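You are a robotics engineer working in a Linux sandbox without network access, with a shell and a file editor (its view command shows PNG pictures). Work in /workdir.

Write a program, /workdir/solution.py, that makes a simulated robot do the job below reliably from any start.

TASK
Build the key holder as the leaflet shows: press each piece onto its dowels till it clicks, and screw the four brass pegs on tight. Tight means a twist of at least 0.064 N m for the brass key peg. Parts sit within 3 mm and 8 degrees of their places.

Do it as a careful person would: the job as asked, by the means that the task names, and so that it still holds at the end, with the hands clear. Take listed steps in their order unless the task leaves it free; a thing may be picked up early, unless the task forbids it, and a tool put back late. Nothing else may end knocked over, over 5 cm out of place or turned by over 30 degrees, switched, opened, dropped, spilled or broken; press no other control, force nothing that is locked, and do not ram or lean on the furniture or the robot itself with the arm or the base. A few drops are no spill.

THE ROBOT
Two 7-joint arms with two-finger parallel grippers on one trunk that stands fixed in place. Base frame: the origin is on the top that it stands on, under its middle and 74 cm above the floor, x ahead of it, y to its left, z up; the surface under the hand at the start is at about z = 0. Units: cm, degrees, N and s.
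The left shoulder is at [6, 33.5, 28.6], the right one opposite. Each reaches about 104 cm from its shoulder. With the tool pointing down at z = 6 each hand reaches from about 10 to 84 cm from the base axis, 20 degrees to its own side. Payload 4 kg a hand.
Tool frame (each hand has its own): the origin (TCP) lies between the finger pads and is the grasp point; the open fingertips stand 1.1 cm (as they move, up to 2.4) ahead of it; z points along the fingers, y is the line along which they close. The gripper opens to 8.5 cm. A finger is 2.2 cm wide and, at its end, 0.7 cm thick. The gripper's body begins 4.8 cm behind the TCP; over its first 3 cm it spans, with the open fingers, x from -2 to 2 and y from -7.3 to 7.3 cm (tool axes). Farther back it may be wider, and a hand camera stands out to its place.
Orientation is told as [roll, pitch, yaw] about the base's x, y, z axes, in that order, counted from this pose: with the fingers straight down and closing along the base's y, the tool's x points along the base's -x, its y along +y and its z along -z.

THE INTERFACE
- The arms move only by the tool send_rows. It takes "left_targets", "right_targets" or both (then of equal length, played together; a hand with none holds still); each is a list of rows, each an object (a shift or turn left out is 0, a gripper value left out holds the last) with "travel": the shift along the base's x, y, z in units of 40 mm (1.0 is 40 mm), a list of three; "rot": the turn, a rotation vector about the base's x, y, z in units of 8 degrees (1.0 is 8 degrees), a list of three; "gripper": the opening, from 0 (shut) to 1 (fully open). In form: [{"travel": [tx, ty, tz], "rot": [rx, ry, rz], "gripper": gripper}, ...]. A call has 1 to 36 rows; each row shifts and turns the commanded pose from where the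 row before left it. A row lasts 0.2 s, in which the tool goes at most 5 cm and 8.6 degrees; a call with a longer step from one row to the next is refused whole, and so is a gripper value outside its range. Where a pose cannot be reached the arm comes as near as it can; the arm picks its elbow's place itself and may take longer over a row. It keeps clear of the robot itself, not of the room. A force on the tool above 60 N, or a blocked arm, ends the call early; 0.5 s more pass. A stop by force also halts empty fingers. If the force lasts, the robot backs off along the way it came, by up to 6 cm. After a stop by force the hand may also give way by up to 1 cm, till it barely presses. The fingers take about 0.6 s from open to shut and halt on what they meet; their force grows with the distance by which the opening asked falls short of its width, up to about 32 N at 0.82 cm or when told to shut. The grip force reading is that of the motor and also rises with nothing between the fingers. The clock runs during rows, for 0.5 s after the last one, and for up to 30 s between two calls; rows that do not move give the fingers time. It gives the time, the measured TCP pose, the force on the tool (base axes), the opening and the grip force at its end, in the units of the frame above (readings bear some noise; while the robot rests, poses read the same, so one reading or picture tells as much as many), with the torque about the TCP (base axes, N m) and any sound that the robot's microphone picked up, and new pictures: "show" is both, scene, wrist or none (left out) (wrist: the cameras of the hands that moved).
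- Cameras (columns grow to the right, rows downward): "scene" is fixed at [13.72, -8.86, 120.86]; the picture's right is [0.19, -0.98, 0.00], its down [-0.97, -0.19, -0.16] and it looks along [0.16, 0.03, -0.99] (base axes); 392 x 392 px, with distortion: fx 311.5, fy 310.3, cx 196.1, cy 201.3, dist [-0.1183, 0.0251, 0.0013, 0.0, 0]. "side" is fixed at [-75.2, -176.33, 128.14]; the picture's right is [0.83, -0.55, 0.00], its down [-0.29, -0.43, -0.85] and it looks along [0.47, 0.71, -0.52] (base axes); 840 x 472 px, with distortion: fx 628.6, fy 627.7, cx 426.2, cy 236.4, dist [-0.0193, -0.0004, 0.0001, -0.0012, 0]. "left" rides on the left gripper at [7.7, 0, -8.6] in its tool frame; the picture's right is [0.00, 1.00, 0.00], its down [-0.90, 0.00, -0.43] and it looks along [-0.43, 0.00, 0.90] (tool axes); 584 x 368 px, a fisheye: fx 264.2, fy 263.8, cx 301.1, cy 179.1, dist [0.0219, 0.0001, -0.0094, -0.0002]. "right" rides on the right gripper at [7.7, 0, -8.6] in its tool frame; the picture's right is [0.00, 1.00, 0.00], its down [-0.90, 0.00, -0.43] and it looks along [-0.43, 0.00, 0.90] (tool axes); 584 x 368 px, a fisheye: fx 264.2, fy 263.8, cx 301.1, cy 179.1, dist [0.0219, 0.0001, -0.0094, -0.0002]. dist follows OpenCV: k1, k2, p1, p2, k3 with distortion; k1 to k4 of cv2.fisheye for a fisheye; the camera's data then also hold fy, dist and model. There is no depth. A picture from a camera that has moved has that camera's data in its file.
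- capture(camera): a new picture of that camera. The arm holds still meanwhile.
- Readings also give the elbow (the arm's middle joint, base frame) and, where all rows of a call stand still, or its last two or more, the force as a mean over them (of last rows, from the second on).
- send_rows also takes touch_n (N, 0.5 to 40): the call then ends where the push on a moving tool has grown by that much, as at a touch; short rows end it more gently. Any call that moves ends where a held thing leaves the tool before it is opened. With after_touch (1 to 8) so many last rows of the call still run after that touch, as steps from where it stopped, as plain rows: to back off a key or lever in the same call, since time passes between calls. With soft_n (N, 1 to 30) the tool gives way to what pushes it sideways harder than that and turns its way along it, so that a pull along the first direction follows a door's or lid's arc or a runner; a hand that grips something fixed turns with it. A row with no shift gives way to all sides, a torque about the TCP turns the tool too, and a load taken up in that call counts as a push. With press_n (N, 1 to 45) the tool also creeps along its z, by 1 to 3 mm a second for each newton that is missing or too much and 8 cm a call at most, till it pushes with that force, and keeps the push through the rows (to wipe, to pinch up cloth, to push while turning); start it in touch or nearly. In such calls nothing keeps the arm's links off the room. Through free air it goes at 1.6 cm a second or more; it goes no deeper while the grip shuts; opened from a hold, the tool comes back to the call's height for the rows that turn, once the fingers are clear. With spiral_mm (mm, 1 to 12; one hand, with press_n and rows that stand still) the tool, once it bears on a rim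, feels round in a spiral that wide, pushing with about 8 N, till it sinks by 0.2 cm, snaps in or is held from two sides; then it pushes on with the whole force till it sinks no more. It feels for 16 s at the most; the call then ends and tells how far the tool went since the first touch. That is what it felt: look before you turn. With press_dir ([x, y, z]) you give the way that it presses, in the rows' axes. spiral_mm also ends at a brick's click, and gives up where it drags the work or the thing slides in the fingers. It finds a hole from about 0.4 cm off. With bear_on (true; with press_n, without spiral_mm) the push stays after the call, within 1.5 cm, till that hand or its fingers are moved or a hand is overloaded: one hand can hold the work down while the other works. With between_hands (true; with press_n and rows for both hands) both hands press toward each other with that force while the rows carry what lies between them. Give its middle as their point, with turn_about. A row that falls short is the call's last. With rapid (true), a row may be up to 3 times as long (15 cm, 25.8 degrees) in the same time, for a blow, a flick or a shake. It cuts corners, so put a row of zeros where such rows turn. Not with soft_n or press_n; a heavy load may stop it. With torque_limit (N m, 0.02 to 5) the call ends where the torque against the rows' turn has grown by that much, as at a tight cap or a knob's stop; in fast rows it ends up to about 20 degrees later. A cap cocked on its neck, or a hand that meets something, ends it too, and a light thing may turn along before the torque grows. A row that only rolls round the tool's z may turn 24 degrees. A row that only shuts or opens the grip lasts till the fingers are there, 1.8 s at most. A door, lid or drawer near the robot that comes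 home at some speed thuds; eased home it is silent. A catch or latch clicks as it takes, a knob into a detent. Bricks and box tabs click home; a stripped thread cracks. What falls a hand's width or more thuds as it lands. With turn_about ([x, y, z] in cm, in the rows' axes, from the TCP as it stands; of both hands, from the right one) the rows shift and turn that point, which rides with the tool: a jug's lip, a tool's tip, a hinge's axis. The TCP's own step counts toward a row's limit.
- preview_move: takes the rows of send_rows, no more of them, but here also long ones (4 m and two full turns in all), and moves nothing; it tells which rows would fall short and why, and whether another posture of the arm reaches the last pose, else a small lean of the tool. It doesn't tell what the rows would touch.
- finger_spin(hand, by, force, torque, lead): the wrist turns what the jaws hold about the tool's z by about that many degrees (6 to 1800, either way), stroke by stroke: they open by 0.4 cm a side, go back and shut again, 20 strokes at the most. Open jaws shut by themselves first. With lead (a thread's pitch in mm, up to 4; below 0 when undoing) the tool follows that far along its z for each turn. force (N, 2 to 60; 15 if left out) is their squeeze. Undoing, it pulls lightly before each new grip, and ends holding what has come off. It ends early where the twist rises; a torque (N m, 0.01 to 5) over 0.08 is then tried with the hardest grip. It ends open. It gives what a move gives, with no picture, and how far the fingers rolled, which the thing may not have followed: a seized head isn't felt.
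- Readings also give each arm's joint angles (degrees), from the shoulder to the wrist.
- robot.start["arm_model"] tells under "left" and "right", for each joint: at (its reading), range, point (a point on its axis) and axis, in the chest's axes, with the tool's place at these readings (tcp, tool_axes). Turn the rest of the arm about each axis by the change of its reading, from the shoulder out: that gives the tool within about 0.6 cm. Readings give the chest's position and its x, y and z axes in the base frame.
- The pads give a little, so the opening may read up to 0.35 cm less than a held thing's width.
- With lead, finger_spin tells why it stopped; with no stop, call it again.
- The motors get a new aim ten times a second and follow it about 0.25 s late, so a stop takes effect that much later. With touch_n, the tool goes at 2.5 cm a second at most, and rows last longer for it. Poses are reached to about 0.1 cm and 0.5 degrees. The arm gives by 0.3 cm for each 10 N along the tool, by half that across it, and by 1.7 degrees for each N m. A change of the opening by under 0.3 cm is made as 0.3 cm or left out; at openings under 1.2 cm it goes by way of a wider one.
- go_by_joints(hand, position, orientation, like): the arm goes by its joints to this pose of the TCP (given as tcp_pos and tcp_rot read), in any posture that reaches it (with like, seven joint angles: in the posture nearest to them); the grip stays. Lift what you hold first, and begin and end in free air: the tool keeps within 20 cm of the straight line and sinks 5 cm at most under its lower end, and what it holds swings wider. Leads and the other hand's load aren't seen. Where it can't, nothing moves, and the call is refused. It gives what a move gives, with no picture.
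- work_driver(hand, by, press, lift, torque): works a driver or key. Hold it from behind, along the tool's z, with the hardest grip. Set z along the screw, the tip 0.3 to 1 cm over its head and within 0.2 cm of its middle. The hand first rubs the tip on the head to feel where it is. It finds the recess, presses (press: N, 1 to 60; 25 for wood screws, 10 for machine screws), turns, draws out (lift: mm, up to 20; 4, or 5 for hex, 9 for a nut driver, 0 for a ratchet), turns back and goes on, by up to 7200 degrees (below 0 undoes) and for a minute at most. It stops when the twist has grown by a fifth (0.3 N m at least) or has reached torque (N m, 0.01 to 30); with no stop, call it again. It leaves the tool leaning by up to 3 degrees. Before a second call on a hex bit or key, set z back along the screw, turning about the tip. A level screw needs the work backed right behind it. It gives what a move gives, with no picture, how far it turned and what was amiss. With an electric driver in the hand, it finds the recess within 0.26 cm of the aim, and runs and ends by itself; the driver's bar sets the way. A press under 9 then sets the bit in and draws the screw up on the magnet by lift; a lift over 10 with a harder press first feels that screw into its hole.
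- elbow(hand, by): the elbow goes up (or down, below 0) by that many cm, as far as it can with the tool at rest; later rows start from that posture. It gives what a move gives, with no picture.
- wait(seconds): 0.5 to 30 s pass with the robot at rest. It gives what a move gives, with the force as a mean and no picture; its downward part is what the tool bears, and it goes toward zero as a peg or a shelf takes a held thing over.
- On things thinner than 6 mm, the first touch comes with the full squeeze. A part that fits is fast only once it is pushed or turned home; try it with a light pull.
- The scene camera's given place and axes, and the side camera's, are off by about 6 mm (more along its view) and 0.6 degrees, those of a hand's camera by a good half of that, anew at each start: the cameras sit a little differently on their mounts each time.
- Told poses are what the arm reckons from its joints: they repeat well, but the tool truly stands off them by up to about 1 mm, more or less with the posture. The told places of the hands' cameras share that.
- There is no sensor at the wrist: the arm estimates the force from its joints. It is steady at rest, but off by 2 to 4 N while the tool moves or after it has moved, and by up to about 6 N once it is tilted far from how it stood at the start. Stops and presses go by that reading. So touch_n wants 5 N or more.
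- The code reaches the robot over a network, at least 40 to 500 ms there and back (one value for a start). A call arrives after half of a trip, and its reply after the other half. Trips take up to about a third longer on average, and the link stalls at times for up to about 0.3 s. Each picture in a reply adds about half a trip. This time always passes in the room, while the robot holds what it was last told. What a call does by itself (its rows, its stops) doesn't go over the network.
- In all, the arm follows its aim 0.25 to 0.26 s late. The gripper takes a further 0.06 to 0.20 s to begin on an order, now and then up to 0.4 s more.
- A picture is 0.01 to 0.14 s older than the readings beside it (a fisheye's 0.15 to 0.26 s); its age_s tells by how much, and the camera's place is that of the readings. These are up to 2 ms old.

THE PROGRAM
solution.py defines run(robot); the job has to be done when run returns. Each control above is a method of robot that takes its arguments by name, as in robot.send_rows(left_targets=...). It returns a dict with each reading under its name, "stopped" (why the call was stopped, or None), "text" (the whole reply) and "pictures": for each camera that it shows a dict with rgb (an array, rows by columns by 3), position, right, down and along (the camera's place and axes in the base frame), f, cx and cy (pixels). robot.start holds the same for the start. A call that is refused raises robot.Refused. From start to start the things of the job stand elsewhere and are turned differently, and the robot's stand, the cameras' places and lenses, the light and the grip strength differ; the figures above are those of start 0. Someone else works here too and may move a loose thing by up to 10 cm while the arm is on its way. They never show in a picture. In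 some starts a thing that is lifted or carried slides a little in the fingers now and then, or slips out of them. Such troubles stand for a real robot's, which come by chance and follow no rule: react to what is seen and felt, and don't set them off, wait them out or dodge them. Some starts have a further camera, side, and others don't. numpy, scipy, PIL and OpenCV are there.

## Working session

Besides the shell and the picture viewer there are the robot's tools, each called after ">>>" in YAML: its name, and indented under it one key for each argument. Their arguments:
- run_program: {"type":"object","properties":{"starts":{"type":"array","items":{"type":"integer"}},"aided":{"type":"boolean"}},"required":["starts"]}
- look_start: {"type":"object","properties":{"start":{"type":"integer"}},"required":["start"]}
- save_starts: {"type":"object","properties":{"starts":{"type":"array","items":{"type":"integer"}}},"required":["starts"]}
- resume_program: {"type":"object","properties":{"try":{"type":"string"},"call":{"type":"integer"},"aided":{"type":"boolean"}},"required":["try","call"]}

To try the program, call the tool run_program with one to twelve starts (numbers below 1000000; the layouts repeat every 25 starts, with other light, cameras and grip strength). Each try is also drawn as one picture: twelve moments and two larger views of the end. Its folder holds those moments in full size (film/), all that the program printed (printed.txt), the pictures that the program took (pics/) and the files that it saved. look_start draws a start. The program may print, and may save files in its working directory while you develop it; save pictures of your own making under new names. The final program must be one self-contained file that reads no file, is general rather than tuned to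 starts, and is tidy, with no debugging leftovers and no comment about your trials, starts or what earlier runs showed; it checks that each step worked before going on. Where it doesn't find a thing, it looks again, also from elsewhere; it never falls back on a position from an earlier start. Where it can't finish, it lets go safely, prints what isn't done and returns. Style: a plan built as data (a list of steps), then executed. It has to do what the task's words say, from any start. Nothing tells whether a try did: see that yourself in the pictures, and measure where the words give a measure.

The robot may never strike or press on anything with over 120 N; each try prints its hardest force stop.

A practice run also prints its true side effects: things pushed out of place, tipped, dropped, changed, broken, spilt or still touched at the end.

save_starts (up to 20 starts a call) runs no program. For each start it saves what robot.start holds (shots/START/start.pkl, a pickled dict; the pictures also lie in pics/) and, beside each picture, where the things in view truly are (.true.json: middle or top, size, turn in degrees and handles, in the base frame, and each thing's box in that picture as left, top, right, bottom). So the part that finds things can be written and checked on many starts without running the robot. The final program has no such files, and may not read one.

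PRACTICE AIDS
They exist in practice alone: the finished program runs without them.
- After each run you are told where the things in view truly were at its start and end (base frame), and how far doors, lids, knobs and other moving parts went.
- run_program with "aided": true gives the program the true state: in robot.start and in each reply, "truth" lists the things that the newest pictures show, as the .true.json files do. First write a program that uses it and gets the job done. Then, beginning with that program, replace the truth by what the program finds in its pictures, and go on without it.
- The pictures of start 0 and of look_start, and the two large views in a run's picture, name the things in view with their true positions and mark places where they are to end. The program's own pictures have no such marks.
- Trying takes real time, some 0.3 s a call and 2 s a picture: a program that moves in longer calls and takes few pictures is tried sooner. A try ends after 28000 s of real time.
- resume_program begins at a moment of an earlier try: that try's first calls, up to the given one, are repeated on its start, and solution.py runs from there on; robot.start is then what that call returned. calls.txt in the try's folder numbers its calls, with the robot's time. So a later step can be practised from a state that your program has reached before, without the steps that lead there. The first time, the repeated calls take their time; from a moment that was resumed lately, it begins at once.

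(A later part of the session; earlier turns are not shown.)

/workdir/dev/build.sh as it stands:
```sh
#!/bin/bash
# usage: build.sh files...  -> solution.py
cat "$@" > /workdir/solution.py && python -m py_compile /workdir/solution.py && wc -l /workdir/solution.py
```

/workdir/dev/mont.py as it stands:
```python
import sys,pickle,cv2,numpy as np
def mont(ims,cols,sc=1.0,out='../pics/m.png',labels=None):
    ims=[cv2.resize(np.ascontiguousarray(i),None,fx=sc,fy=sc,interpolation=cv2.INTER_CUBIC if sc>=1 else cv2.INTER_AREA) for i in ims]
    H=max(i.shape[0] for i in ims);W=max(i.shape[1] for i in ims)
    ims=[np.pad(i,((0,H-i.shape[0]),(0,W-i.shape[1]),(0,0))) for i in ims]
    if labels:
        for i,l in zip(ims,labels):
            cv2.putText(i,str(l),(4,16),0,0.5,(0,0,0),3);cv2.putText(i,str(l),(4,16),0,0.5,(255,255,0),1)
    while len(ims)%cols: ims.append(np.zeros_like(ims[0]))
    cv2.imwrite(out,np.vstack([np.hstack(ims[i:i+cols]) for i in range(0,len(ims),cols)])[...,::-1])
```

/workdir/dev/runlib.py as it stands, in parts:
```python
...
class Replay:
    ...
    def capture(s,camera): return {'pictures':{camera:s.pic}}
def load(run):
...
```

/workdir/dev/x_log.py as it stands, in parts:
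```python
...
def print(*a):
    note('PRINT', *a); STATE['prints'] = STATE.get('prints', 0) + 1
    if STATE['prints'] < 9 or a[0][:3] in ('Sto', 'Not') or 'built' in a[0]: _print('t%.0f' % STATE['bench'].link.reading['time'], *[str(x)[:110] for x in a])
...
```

```bash
cd /workdir; cat dev/mont.py; python - <<'EOF'
import cv2, numpy as np, glob, json, os
d='runs/045_start3019/pics/'
fs=sorted(glob.glob(d+'*.png'), key=lambda f:int(os.path.basename(f).split('_')[0]))[4:]
calls=[l.split() for l in open('runs/045_start3019/calls.txt') if 'capture' in l]
print(len(fs),len(calls))
ims=[]
for f,c in zip(fs,calls):
    if 740<float(c[1])<935:
        im=cv2.imread(f); cv2.putText(im,os.path.basename(f)+' c'+c[0]+' t'+c[1],(5,20),0,0.6,(0,255,255),2); ims.append(im)
print(len(ims))
while len(ims)%3: ims.append(ims[0]*0)
m=np.vstack([np.hstack(ims[i:i+3]) for i in range(0,len(ims),3)])
cv2.imwrite('pics/m.png',m); print(m.shape)
EOF
sed -n 290,372p runs/045_start3019/calls.txt | awk '{printf "%s:%s:%s ", $1,$2,substr($4,1,1)}'
```

```text
import sys,pickle,cv2,numpy as np
def mont(ims,cols,sc=1.0,out='../pics/m.png',labels=None):
    ims=[cv2.resize(np.ascontiguousarray(i),None,fx=sc,fy=sc,interpolation=cv2.INTER_CUBIC if sc>=1 else cv2.INTER_AREA) for i in ims]
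    H=max(i.shape[0] for i in ims);W=max(i.shape[1] for i in ims)
    ims=[np.pad(i,((0,H-i.shape[0]),(0,W-i.shape[1]),(0,0))) for i in ims]
    if labels:
        for i,l in zip(ims,labels):
            cv2.putText(i,str(l),(4,16),0,0.5,(0,0,0),3);cv2.putText(i,str(l),(4,16),0,0.5,(255,255,0),1)
    while len(ims)%cols: ims.append(np.zeros_like(ims[0]))
    cv2.imwrite(out,np.vstack([np.hstack(ims[i:i+cols]) for i in range(0,len(ims),cols)])[...,::-1])
138 138
15
(1840, 1752, 3)
290:741.6:s 291:743.4:p 292:747.4:s 293:747.5:c 294:751.0:s 295:753.4:s 296:754.8:s 297:755.0:p 298:760.0:s 299:761.9:s 300:763.3:s 301:763.4:c 302:764.8:s 303:765.9:s 304:766.9:s 305:767.9:s 306:769.1:s 307:786.1:s 308:786.2:c 309:788.1:s 310:789.5:s 311:789.6:c 312:791.0:s 313:792.9:s 314:794.3:s 315:794.4:c 316:796.2:s 317:798.3:w 318:798.4:p 319:802.8:s 320:802.9:c 321:815.8:p 322:818.0:s 323:818.1:c 324:831.5:s 325:833.4:s 326:834.8:s 327:834.9:c 328:836.8:s 329:838.0:s 330:838.1:c 331:840.0:s 332:841.1:s 333:842.4:s 334:845.3:p 335:850.3:s 336:850.4:c 337:855.9:s 338:859.0:s 339:860.4:s 340:860.5:p 341:865.5:s 342:868.3:s 343:870.6:s 344:872.0:s 345:873.4:s 346:875.2:p 347:879.2:s 348:879.3:c 349:883.1:s 350:885.5:s 351:886.6:s 352:888.0:s 353:888.1:p 354:893.6:s 355:895.4:s 356:896.7:s 357:896.8:c 358:898.2:s 359:899.2:s 360:900.2:s 361:901.2:s 362:901.3:c 363:902.9:s 364:903.3:p 365:907.2:s 366:909.9:s 367:912.3:s 368:913.5:s 369:914.9:s 370:916.0:p 371:918.4:s 372:918.5:c 
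```

View /workdir/pics/m.png

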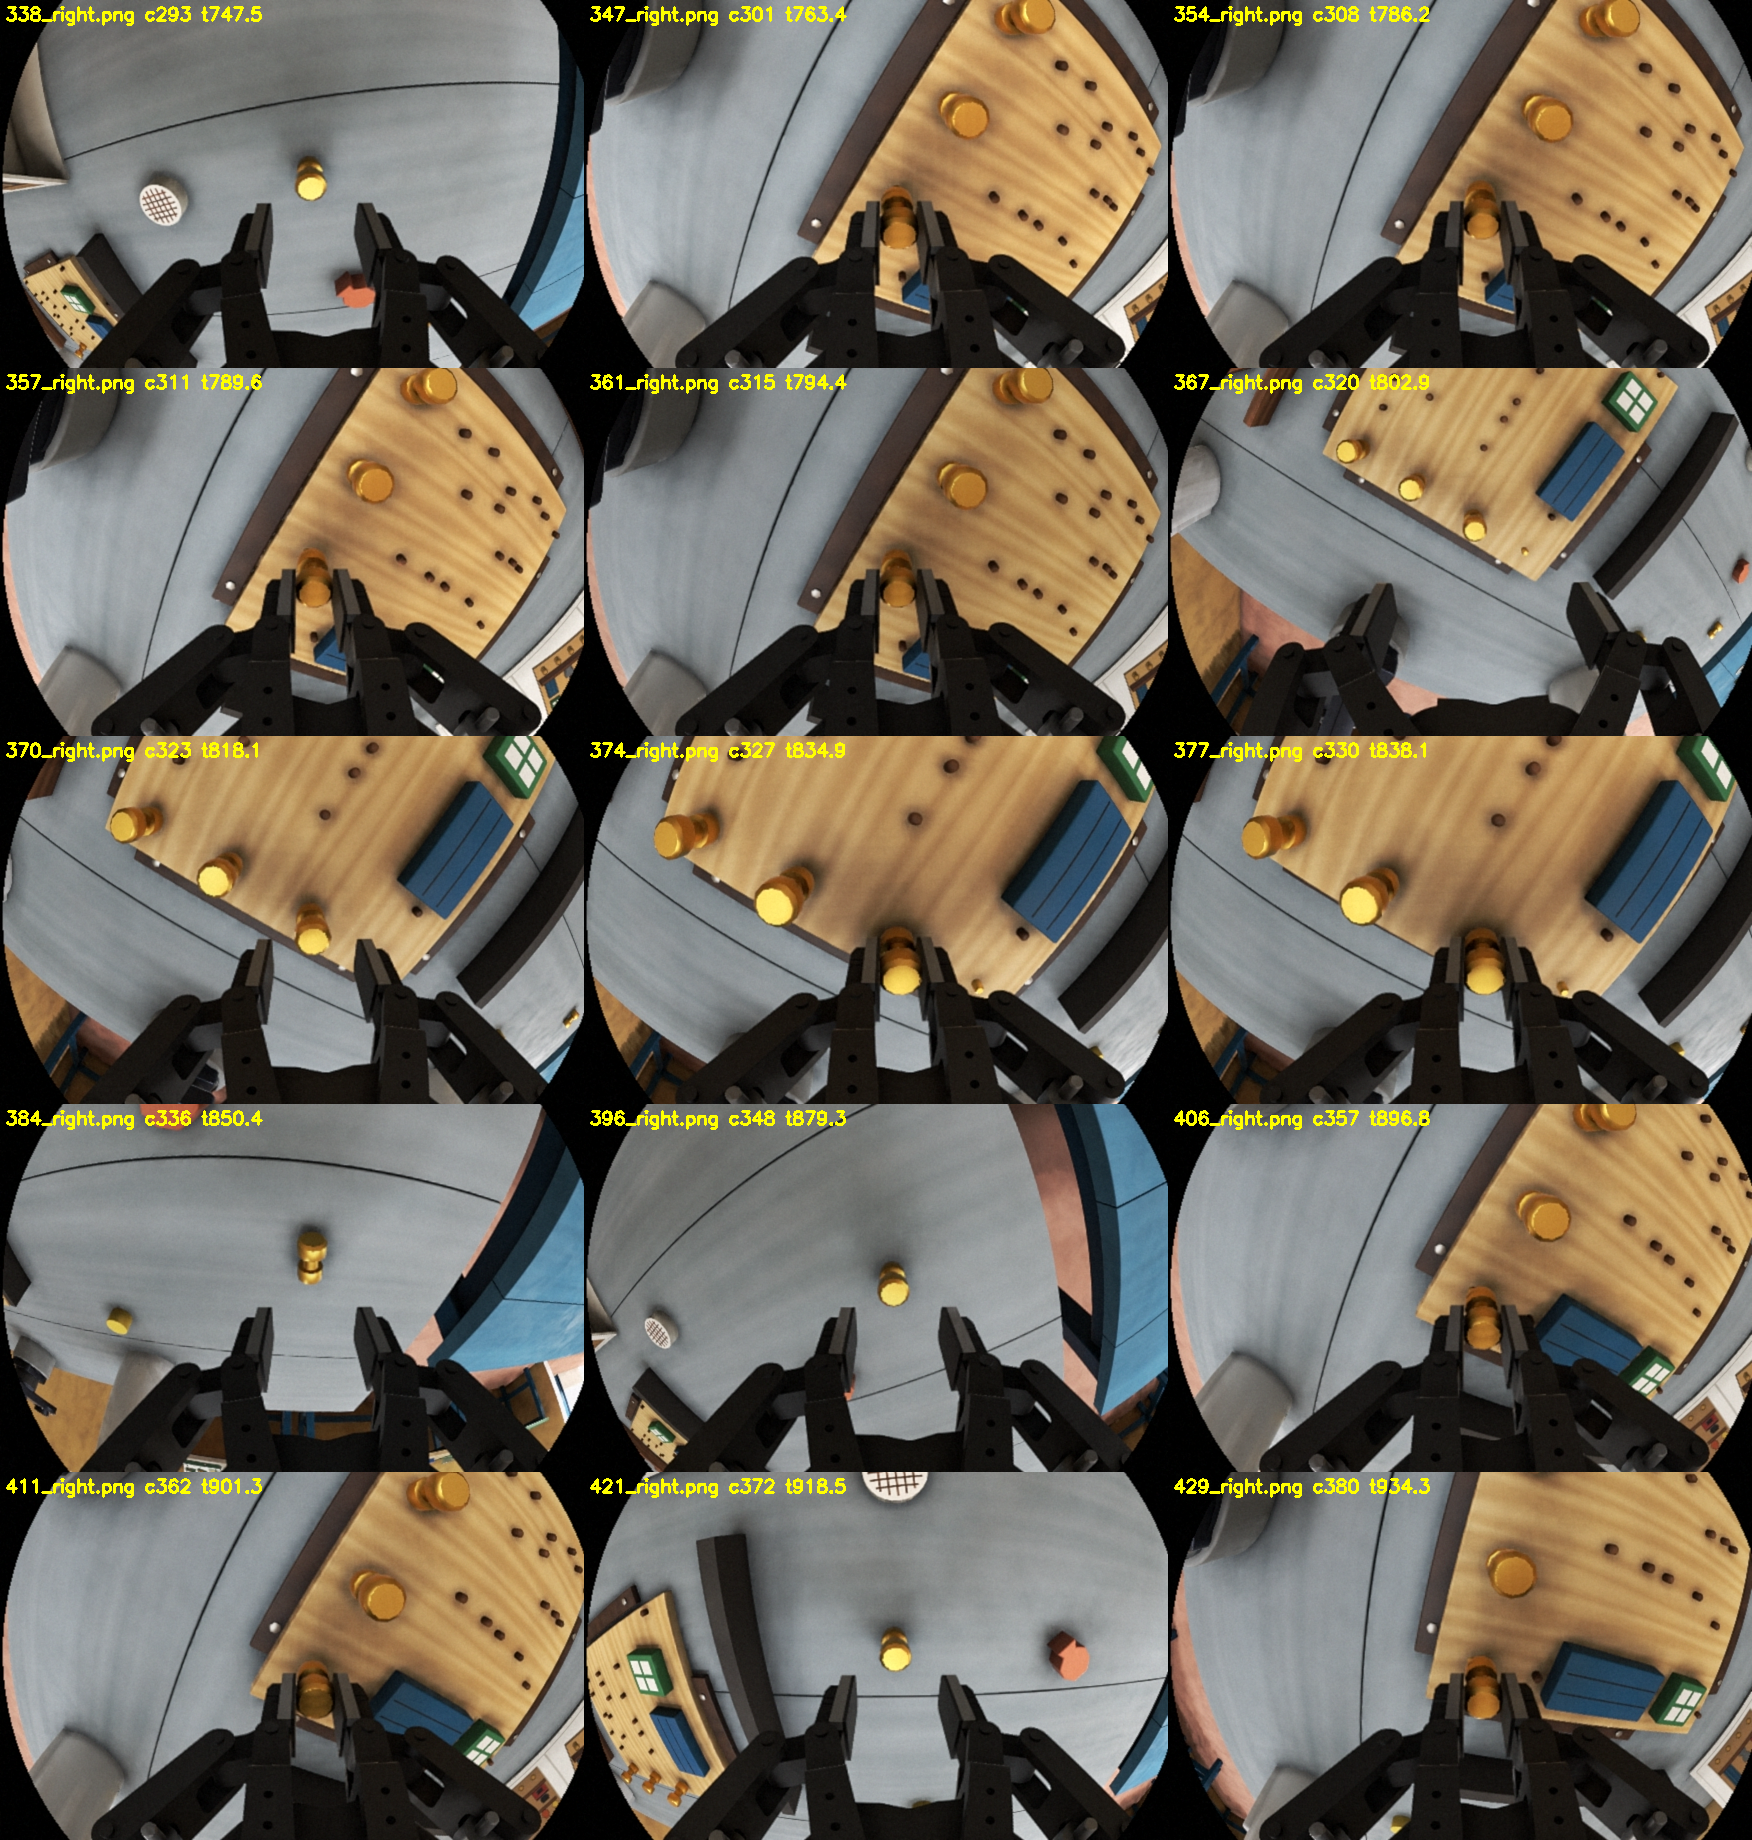

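```bash
cd /workdir; for n in 290 347 354 357 361 374 377; do python -c "
import json,sys; d=json.load(open('runs/045_start3019/pics/$n'+'_right.json')); print($n,d['position'],d['along'])"; done; sed -n 80,140p dev/x_log.py; ls dev | tr '\n' ' '
```

```text
290 [16.03, 9.42, 15.32] [0.3021, -0.3026, -0.904]
347 [17.5, 4.75, 15.26] [0.215, -0.3711, -0.9034]
354 [17.27, 4.89, 15.17] [0.2254, -0.3731, -0.9]
357 [17.43, 4.86, 16.07] [0.2332, -0.3651, -0.9013]
361 [17.47, 4.86, 15.26] [0.2149, -0.3696, -0.904]
374 [27.18, 1.98, 14.1] [-0.3557, -0.2261, -0.9068]
377 [27.18, 1.99, 14.82] [-0.3562, -0.2266, -0.9065]
    try: return _line_up(b, h, s)
    finally: note('    fits', [x[:9] for x in FITS[n:]])
_play = Hand.play
def _lplay(self, rows, **o):
    p0 = self.pose; r = _play(self, rows, **o)
    if 'press_n' in o: note('  press', o, 'went', p0[:3, :3].T @ difference(self.pose, p0)[:3], '%.2f' % difference(self.pose, p0)[5], 'F', self.read('force'), (r['stopped'] or '')[28:130].split('; the comm')[0].replace('it sank and bears again, or is held from two sides', 'SANK'))
    return r
Hand.play = _lplay
_run = run
def run(robot):
    try:
        _run(robot)
        b = STATE['bench']; _print('clicks', b.link.clicks); b.look(); T = LOG[-1][2].get('truth')
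        if T:
            bad = []
            for s in PLAN:
                seat = b.board @ s.seat
                t = min([t for t in T if t['name'].split()[-1] == s.kind.name.split()[-1]], key=lambda t: math.dist(t['centre'], seat[:3, 3]), default=None)
                if t is None: bad.append(s.kind.name + ' unseen'); continue
                e = np.array(t['centre']) - seat[:3, 3]; yaw = wrap(t['yaw'] - heading(seat[:3, 0]) + 13.5 * (s.kind is ROOF), s.kind.period) if s.kind.period else 0
                if np.abs(e / (0.3, 0.3, 0.06)).max() > 1 or abs(yaw) > 5 or t.get('tilt', 0) > 2: bad.append('%s %s %.0f' % (s.kind.name, e, yaw))
            note('CHECK', bad or 'all good'); _print('CHECK', bad[:4] or 'all good')
    finally: save()
base.py build.sh c.py calls.py dbg.py dry.py e1.py e10.py e11.py e12.py e13.py e14.py e15.py e16.py e2.py e3.py e4.py e5.py e6.py e7.py e8.py e9.py e_drop.py e_pull.py final_v23.py lib.py mont.py n.sh pegs.pkl resume.sh runlib.py show.py sub.py t1.py t10.py t100.py t101.py t102.py t103.py t104.py t105.py t11.py t12.py t13.py t14.py t15.py t16.py t17.py t18.py t19.py t2.py t20.py t21.py t22.py t23.py t24.py t25.py t26.py t27.py t28.py t29.py t3.py t30.py t31.py t32.py t33.py t34.py t35.py t36.py t37.py t38.py t39.py t4.py t40.py t41.py t42.py t43.py t44.py t45.py t46.py t47.py t5.py t50.py t51.py t52.py t53.py t54.py t55.py t56.py t57.py t58.py t59.py t6.py t60.py t61.py t62.py t63.py t64.py t65.py t66.py t67.py t68.py t69.py t7.py t70.py t71.py t72.py t73.py t74.py t75.py t76.py t77.py t78.py t79.py t8.py t80.py t81.py t82.py t83.py t84.py t85.py t86.py t87.py t9.py t90.py t91.py t92.py t93.py t94.py t95.py t96.py t97.py t98.py t99.py x_bear.py x_log.py x_resume.py 
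```

```bash
cd /workdir; cat dev/x_resume.py dev/resume.sh; cat dev/e_pull.py | head -60; cat > dev/e_peek.py <<'EOF'
def run(robot):
    r = robot.start
    print({k: v for k, v in r.items() if k.startswith('right_') or k in ('stopped', 'heard', 'time')})
    r = robot.capture(camera='right')
    for t in r.get('truth') or []:
        if 'peg' in t['name'] or 'door' in t['name']: print(t['name'], t['centre'], t.get('tilt'))
EOF
cp dev/e_peek.py solution.py
```

```text
def _resumed(robot):
    d = '/workdir/runs/' + RESUME[0]
    L = pickle.load(open(d + '/log.pkl', 'rb')); B = pickle.load(open(d + '/bench.pkl', 'rb'))
    st = [l for l in L if l[2]['call'] <= RESUME[1] and l[2]['state']][-1][2]['state']; del L
    start = pickle.load(open('/workdir/shots/%d/start.pkl' % (int(RESUME[0].split('start')[1]) % 25), 'rb'))
    now = robot.wait(seconds=0.5); robot.start = {**start, **now}
    b = Bench(robot); b.board, b.table = B['board'], B['table']
    b.furniture = {k: Hull(c) for k, c in B['furniture'].items()}; b.walls = [Hull(c) for c in B['walls']]
    K = {s.kind.name: s.kind for s in PLAN}
    b.parts = [Part(K[n], P, 1.0, PLAN[k] if k is not None else None) for n, P, k in st['parts']]
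    for h, m, bb, (_, hi, held) in zip(b.hands, B['mounts'], B['boards'], st['hands']):
        h.mount, h.board = m, bb
        if hi is not None and h.width < 8 and RESUME[2]: h.holding, h.held = b.parts[hi], held
    left = [s for s in PLAN if not any(p.step is s for p in b.parts)]
    for p in b.loose(left[0].kind): p.fallen = True
    try:
        b.link.clicks = sum(1 for p in b.parts if p.step and p.kind is not PEG)
        carry_out(b, PLAN[:PLAN.index(left[0]) + RESUME[3]]); left = b.pending()
    except (Impasse, Setback) as reason:
        print(f"Stopping, as {reason}.")
    stand_clear(b, PLAN[0]); print('Not done', len(left))
_run = _resumed
#!/bin/bash
# resume.sh RUN CALL holding steps
cd /workdir; echo "RESUME = ('$1', $2, ${3:-0}, ${4:-16})" > /tmp/r.py; dev/build.sh src/[a-y]*.py dev/x_log.py /tmp/r.py dev/x_resume.py


_lower2 = lower
def lower(bench, hand, seat):
    r = _lower2(bench, hand, seat)
    if hand.holding.kind in (WINDOW, POT, JAR):
        p = hand.pose; note('TEST loose', comes_off(bench, hand)); hand.move(p, 0.2, touch_n=6)
    return r
_engage2 = engage
def engage(bench, hand, seat, force):
    n = bench.link.clicks; r = _engage2(bench, hand, seat, force)
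    if r and (hand.holding.kind is PEG and len(bench.loose(PEG)) in (4, 2) or hand.holding.kind in (SIEVE, LEDGE, STOVE) and bench.link.clicks > n):
        p = hand.pose; off = comes_off(bench, hand); note('TEST fast', off)
        if off: hand.move(p, 0.2, touch_n=6); hand.play([{}] * 4, press_n=8)
    return r
```

>>> resume_program:
  try: "045_start3019"
  call: 307
  aided: true

```text
start 3019: the program ran to its end; ended at 786 s after 1 calls; force stops 0; side effects: yd keys peg3 is still touched; picture: runs/046_start3019/film.png
truly, at the start (base frame, cm): miniature ledge middle [29.5, 21.9, 1.6], turned -7.0 degrees; miniature roof middle [35.5, -19.0, 2.0], turned -14.0 degrees; miniature shelf middle [22.1, 32.9, 0.7], turned 115.0 degrees; miniature stove middle [36.0, 45.7, 1.1], turned -103.0 degrees; miniature pot middle [29.4, 30.4, 1.0], turned -56.0 degrees; miniature mortar middle [54.9, 53.0, 1.1], turned 1.0 degrees; miniature pestle middle [48.7, 28.8, 0.9], turned -54.0 degrees; miniature door middle [26.6, 53.1, 0.8], turned 115.0 degrees; miniature window middle [32.5, -47.3, 0.8], turned -105.0 degrees; miniature water jar middle [39.5, -44.7, 1.0], turned -46.0 degrees; miniature cheese middle [18.6, -33.8, 0.9], turned -76.0 degrees; miniature sieve middle [51.9, -30.1, 0.8], turned -83.0 degrees; brass key peg middle [29.0, -53.0, 1.0], turned -176.0 degrees; brass key peg middle [41.5, -30.4, 1.0], turned 177.0 degrees; brass key peg middle [30.2, -37.1, 1.0], turned -85.0 degrees; brass key peg middle [28.9, -30.1, 1.0], turned -41.0 degrees
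truly, at the end (base frame, cm): miniature ledge middle [29.5, 21.9, 1.6], turned -7.0 degrees; miniature roof middle [35.5, -19.0, 2.0], turned -14.0 degrees; miniature shelf middle [22.1, 32.9, 0.7], turned 115.0 degrees; miniature stove middle [36.0, 45.7, 1.1], turned -103.0 degrees; miniature pot middle [29.4, 30.4, 1.0], turned -56.0 degrees; miniature mortar middle [54.9, 53.0, 1.1], turned 1.0 degrees; miniature pestle middle [48.7, 28.8, 0.9], turned -54.0 degrees; miniature door middle [30.5, -7.4, 2.0], turned 90.0 degrees; miniature window middle [39.1, -7.4, 2.0], turned 90.0 degrees; miniature water jar middle [39.5, -44.7, 1.0], turned -46.0 degrees; miniature cheese middle [18.6, -33.8, 0.9], turned -76.0 degrees; miniature sieve middle [51.9, -30.1, 0.8], turned -83.0 degrees; brass key peg middle [29.0, -53.0, 1.0], turned -176.0 degrees; brass key peg middle [21.3, 4.1, 2.9], turned -122.0 degrees; brass key peg middle [21.3, -1.9, 3.2], turned -138.0 degrees; brass key peg middle [21.3, 10.1, 2.9], turned -99.0 degrees
{'stopped': None, 'time': 786.1, 'right_tcp_pos': [21.2, -1.8, 6.65], 'right_tcp_rot': [0.3, -0.3, -59.5], 'right_force': [-6.6, -1.6, 7.6], 'right_mean force': [-0.24, -1.03, 7.09], 'right_moment': [-0.29, -0.09, 0.02], 'right_width': 1.96, 'right_gripper_force': 43.7, 'right_joint angles': [39.2, 33.8, -34.3, 123.0, 35.8, 33.3, 20.7], 'right_elbow': [24.29, -18.9, 63.68]}
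miniature door [30.5, -7.4, 2.0] 0
brass key peg [29.0, -53.0, 1.0] 88
brass key peg [21.3, 4.1, 2.9] 0
brass key peg [21.3, -1.9, 3.2] 0
brass key peg [21.3, 10.1, 2.9] 0
```

>>> resume_program:
  try: "045_start3019"
  call: 315
  aided: true

```text
start 3019: the program ran to its end; ended at 795 s after 1 calls; force stops 0; side effects: yd keys peg3 is still touched; picture: runs/047_start3019/film.png
truly, at the start (base frame, cm): miniature ledge middle [29.5, 21.9, 1.6], turned -7.0 degrees; miniature roof middle [35.5, -19.0, 2.0], turned -14.0 degrees; miniature shelf middle [22.1, 32.9, 0.7], turned 115.0 degrees; miniature stove middle [36.0, 45.7, 1.1], turned -103.0 degrees; miniature pot middle [29.4, 30.4, 1.0], turned -56.0 degrees; miniature mortar middle [54.9, 53.0, 1.1], turned 1.0 degrees; miniature pestle middle [48.7, 28.8, 0.9], turned -54.0 degrees; miniature door middle [26.6, 53.1, 0.8], turned 115.0 degrees; miniature window middle [32.5, -47.3, 0.8], turned -105.0 degrees; miniature water jar middle [39.5, -44.7, 1.0], turned -46.0 degrees; miniature cheese middle [18.6, -33.8, 0.9], turned -76.0 degrees; miniature sieve middle [51.9, -30.1, 0.8], turned -83.0 degrees; brass key peg middle [29.0, -53.0, 1.0], turned -176.0 degrees; brass key peg middle [41.5, -30.4, 1.0], turned 177.0 degrees; brass key peg middle [30.2, -37.1, 1.0], turned -85.0 degrees; brass key peg middle [28.9, -30.1, 1.0], turned -41.0 degrees
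truly, at the end (base frame, cm): miniature ledge middle [29.5, 21.9, 1.6], turned -7.0 degrees; miniature roof middle [35.5, -19.0, 2.0], turned -14.0 degrees; miniature shelf middle [22.1, 32.9, 0.7], turned 115.0 degrees; miniature stove middle [36.0, 45.7, 1.1], turned -103.0 degrees; miniature pot middle [29.4, 30.4, 1.0], turned -56.0 degrees; miniature mortar middle [54.9, 53.0, 1.1], turned 1.0 degrees; miniature pestle middle [48.7, 28.8, 0.9], turned -54.0 degrees; miniature door middle [30.5, -7.4, 2.0], turned 90.0 degrees; miniature window middle [39.1, -7.4, 2.0], turned 90.0 degrees; miniature water jar middle [39.5, -44.7, 1.0], turned -46.0 degrees; miniature cheese middle [18.6, -33.8, 0.9], turned -76.0 degrees; miniature sieve middle [51.9, -30.1, 0.8], turned -83.0 degrees; brass key peg middle [29.0, -53.0, 1.0], turned -176.0 degrees; brass key peg middle [21.3, 4.1, 2.9], turned -122.0 degrees; brass key peg middle [21.3, -1.9, 3.2], turned -139.0 degrees; brass key peg middle [21.3, 10.1, 2.9], turned -99.0 degrees
{'stopped': None, 'time': 794.4, 'right_tcp_pos': [21.22, -1.8, 6.67], 'right_tcp_rot': [0.1, 0.2, -60.1], 'right_force': [0.3, -0.5, -2.1], 'right_moment': [-0.27, -0.03, 0.1], 'right_width': 1.96, 'right_gripper_force': 43.7, 'right_joint angles': [38.7, 33.8, -34.4, 123.1, 35.3, 32.8, 20.9], 'right_elbow': [24.39, -19.1, 63.78]}
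miniature door [30.5, -7.4, 2.0] 0
brass key peg [29.0, -53.0, 1.0] 88
brass key peg [21.3, 4.1, 2.9] 0
brass key peg [21.3, -1.9, 3.2] 0
brass key peg [21.3, 10.1, 2.9] 0
```

>>> resume_program:
  try: "045_start3019"
  call: 316
  aided: true

```text
start 3019: the program ran to its end; ended at 796 s after 1 calls; force stops 0; side effects: none; picture: runs/048_start3019/film.png
truly, at the start (base frame, cm): miniature ledge middle [29.5, 21.9, 1.6], turned -7.0 degrees; miniature roof middle [35.5, -19.0, 2.0], turned -14.0 degrees; miniature shelf middle [22.1, 32.9, 0.7], turned 115.0 degrees; miniature stove middle [36.0, 45.7, 1.1], turned -103.0 degrees; miniature pot middle [29.4, 30.4, 1.0], turned -56.0 degrees; miniature mortar middle [54.9, 53.0, 1.1], turned 1.0 degrees; miniature pestle middle [48.7, 28.8, 0.9], turned -54.0 degrees; miniature door middle [26.6, 53.1, 0.8], turned 115.0 degrees; miniature window middle [32.5, -47.3, 0.8], turned -105.0 degrees; miniature water jar middle [39.5, -44.7, 1.0], turned -46.0 degrees; miniature cheese middle [18.6, -33.8, 0.9], turned -76.0 degrees; miniature sieve middle [51.9, -30.1, 0.8], turned -83.0 degrees; brass key peg middle [29.0, -53.0, 1.0], turned -176.0 degrees; brass key peg middle [41.5, -30.4, 1.0], turned 177.0 degrees; brass key peg middle [30.2, -37.1, 1.0], turned -85.0 degrees; brass key peg middle [28.9, -30.1, 1.0], turned -41.0 degrees
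truly, at the end (base frame, cm): miniature ledge middle [29.5, 21.9, 1.6], turned -7.0 degrees; miniature roof middle [35.5, -19.0, 2.0], turned -14.0 degrees; miniature shelf middle [22.1, 32.9, 0.7], turned 115.0 degrees; miniature stove middle [36.0, 45.7, 1.1], turned -103.0 degrees; miniature pot middle [29.4, 30.4, 1.0], turned -56.0 degrees; miniature mortar middle [54.9, 53.0, 1.1], turned 1.0 degrees; miniature pestle middle [48.7, 28.8, 0.9], turned -54.0 degrees; miniature door middle [30.1, -7.4, 2.5], turned 90.0 degrees; miniature window middle [38.7, -7.4, 2.2], turned 89.0 degrees; miniature water jar middle [39.5, -44.7, 1.0], turned -46.0 degrees; miniature cheese middle [18.6, -33.8, 0.9], turned -76.0 degrees; miniature sieve middle [51.9, -30.1, 0.8], turned -83.0 degrees; brass key peg middle [29.0, -53.0, 1.0], turned -176.0 degrees; brass key peg middle [21.0, 4.0, 3.7], turned -122.0 degrees; brass key peg middle [21.0, -2.0, 4.0], turned -139.0 degrees; brass key peg middle [21.0, 10.0, 3.7], turned -100.0 degrees
{'stopped': 'stopped in row 4 (right hand): the held thing left the tool; the commanded pose is now the measured one', 'time': 796.2, 'right_tcp_pos': [21.21, -1.73, 11.65], 'right_tcp_rot': [0.1, 0.3, -60.1], 'right_force': [-1.2, -0.4, -0.5], 'right_moment': [-0.07, -0.2, 0.05], 'right_width': 0.0, 'right_gripper_force': 35.6, 'right_joint angles': [32.9, 28.1, -41.4, 119.9, 27.9, 41.4, 27.5], 'right_elbow': [22.69, -23.0, 65.89]}
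miniature door [30.1, -7.4, 2.5] 2
brass key peg [29.0, -53.0, 1.0] 88
brass key peg [21.0, 4.0, 3.7] 2
brass key peg [21.0, -2.0, 4.0] 2
brass key peg [21.0, 10.0, 3.7] 2
```

```bash
cd /workdir; cp dev/final_v23.py solution.py
```

```text
(no output)
```

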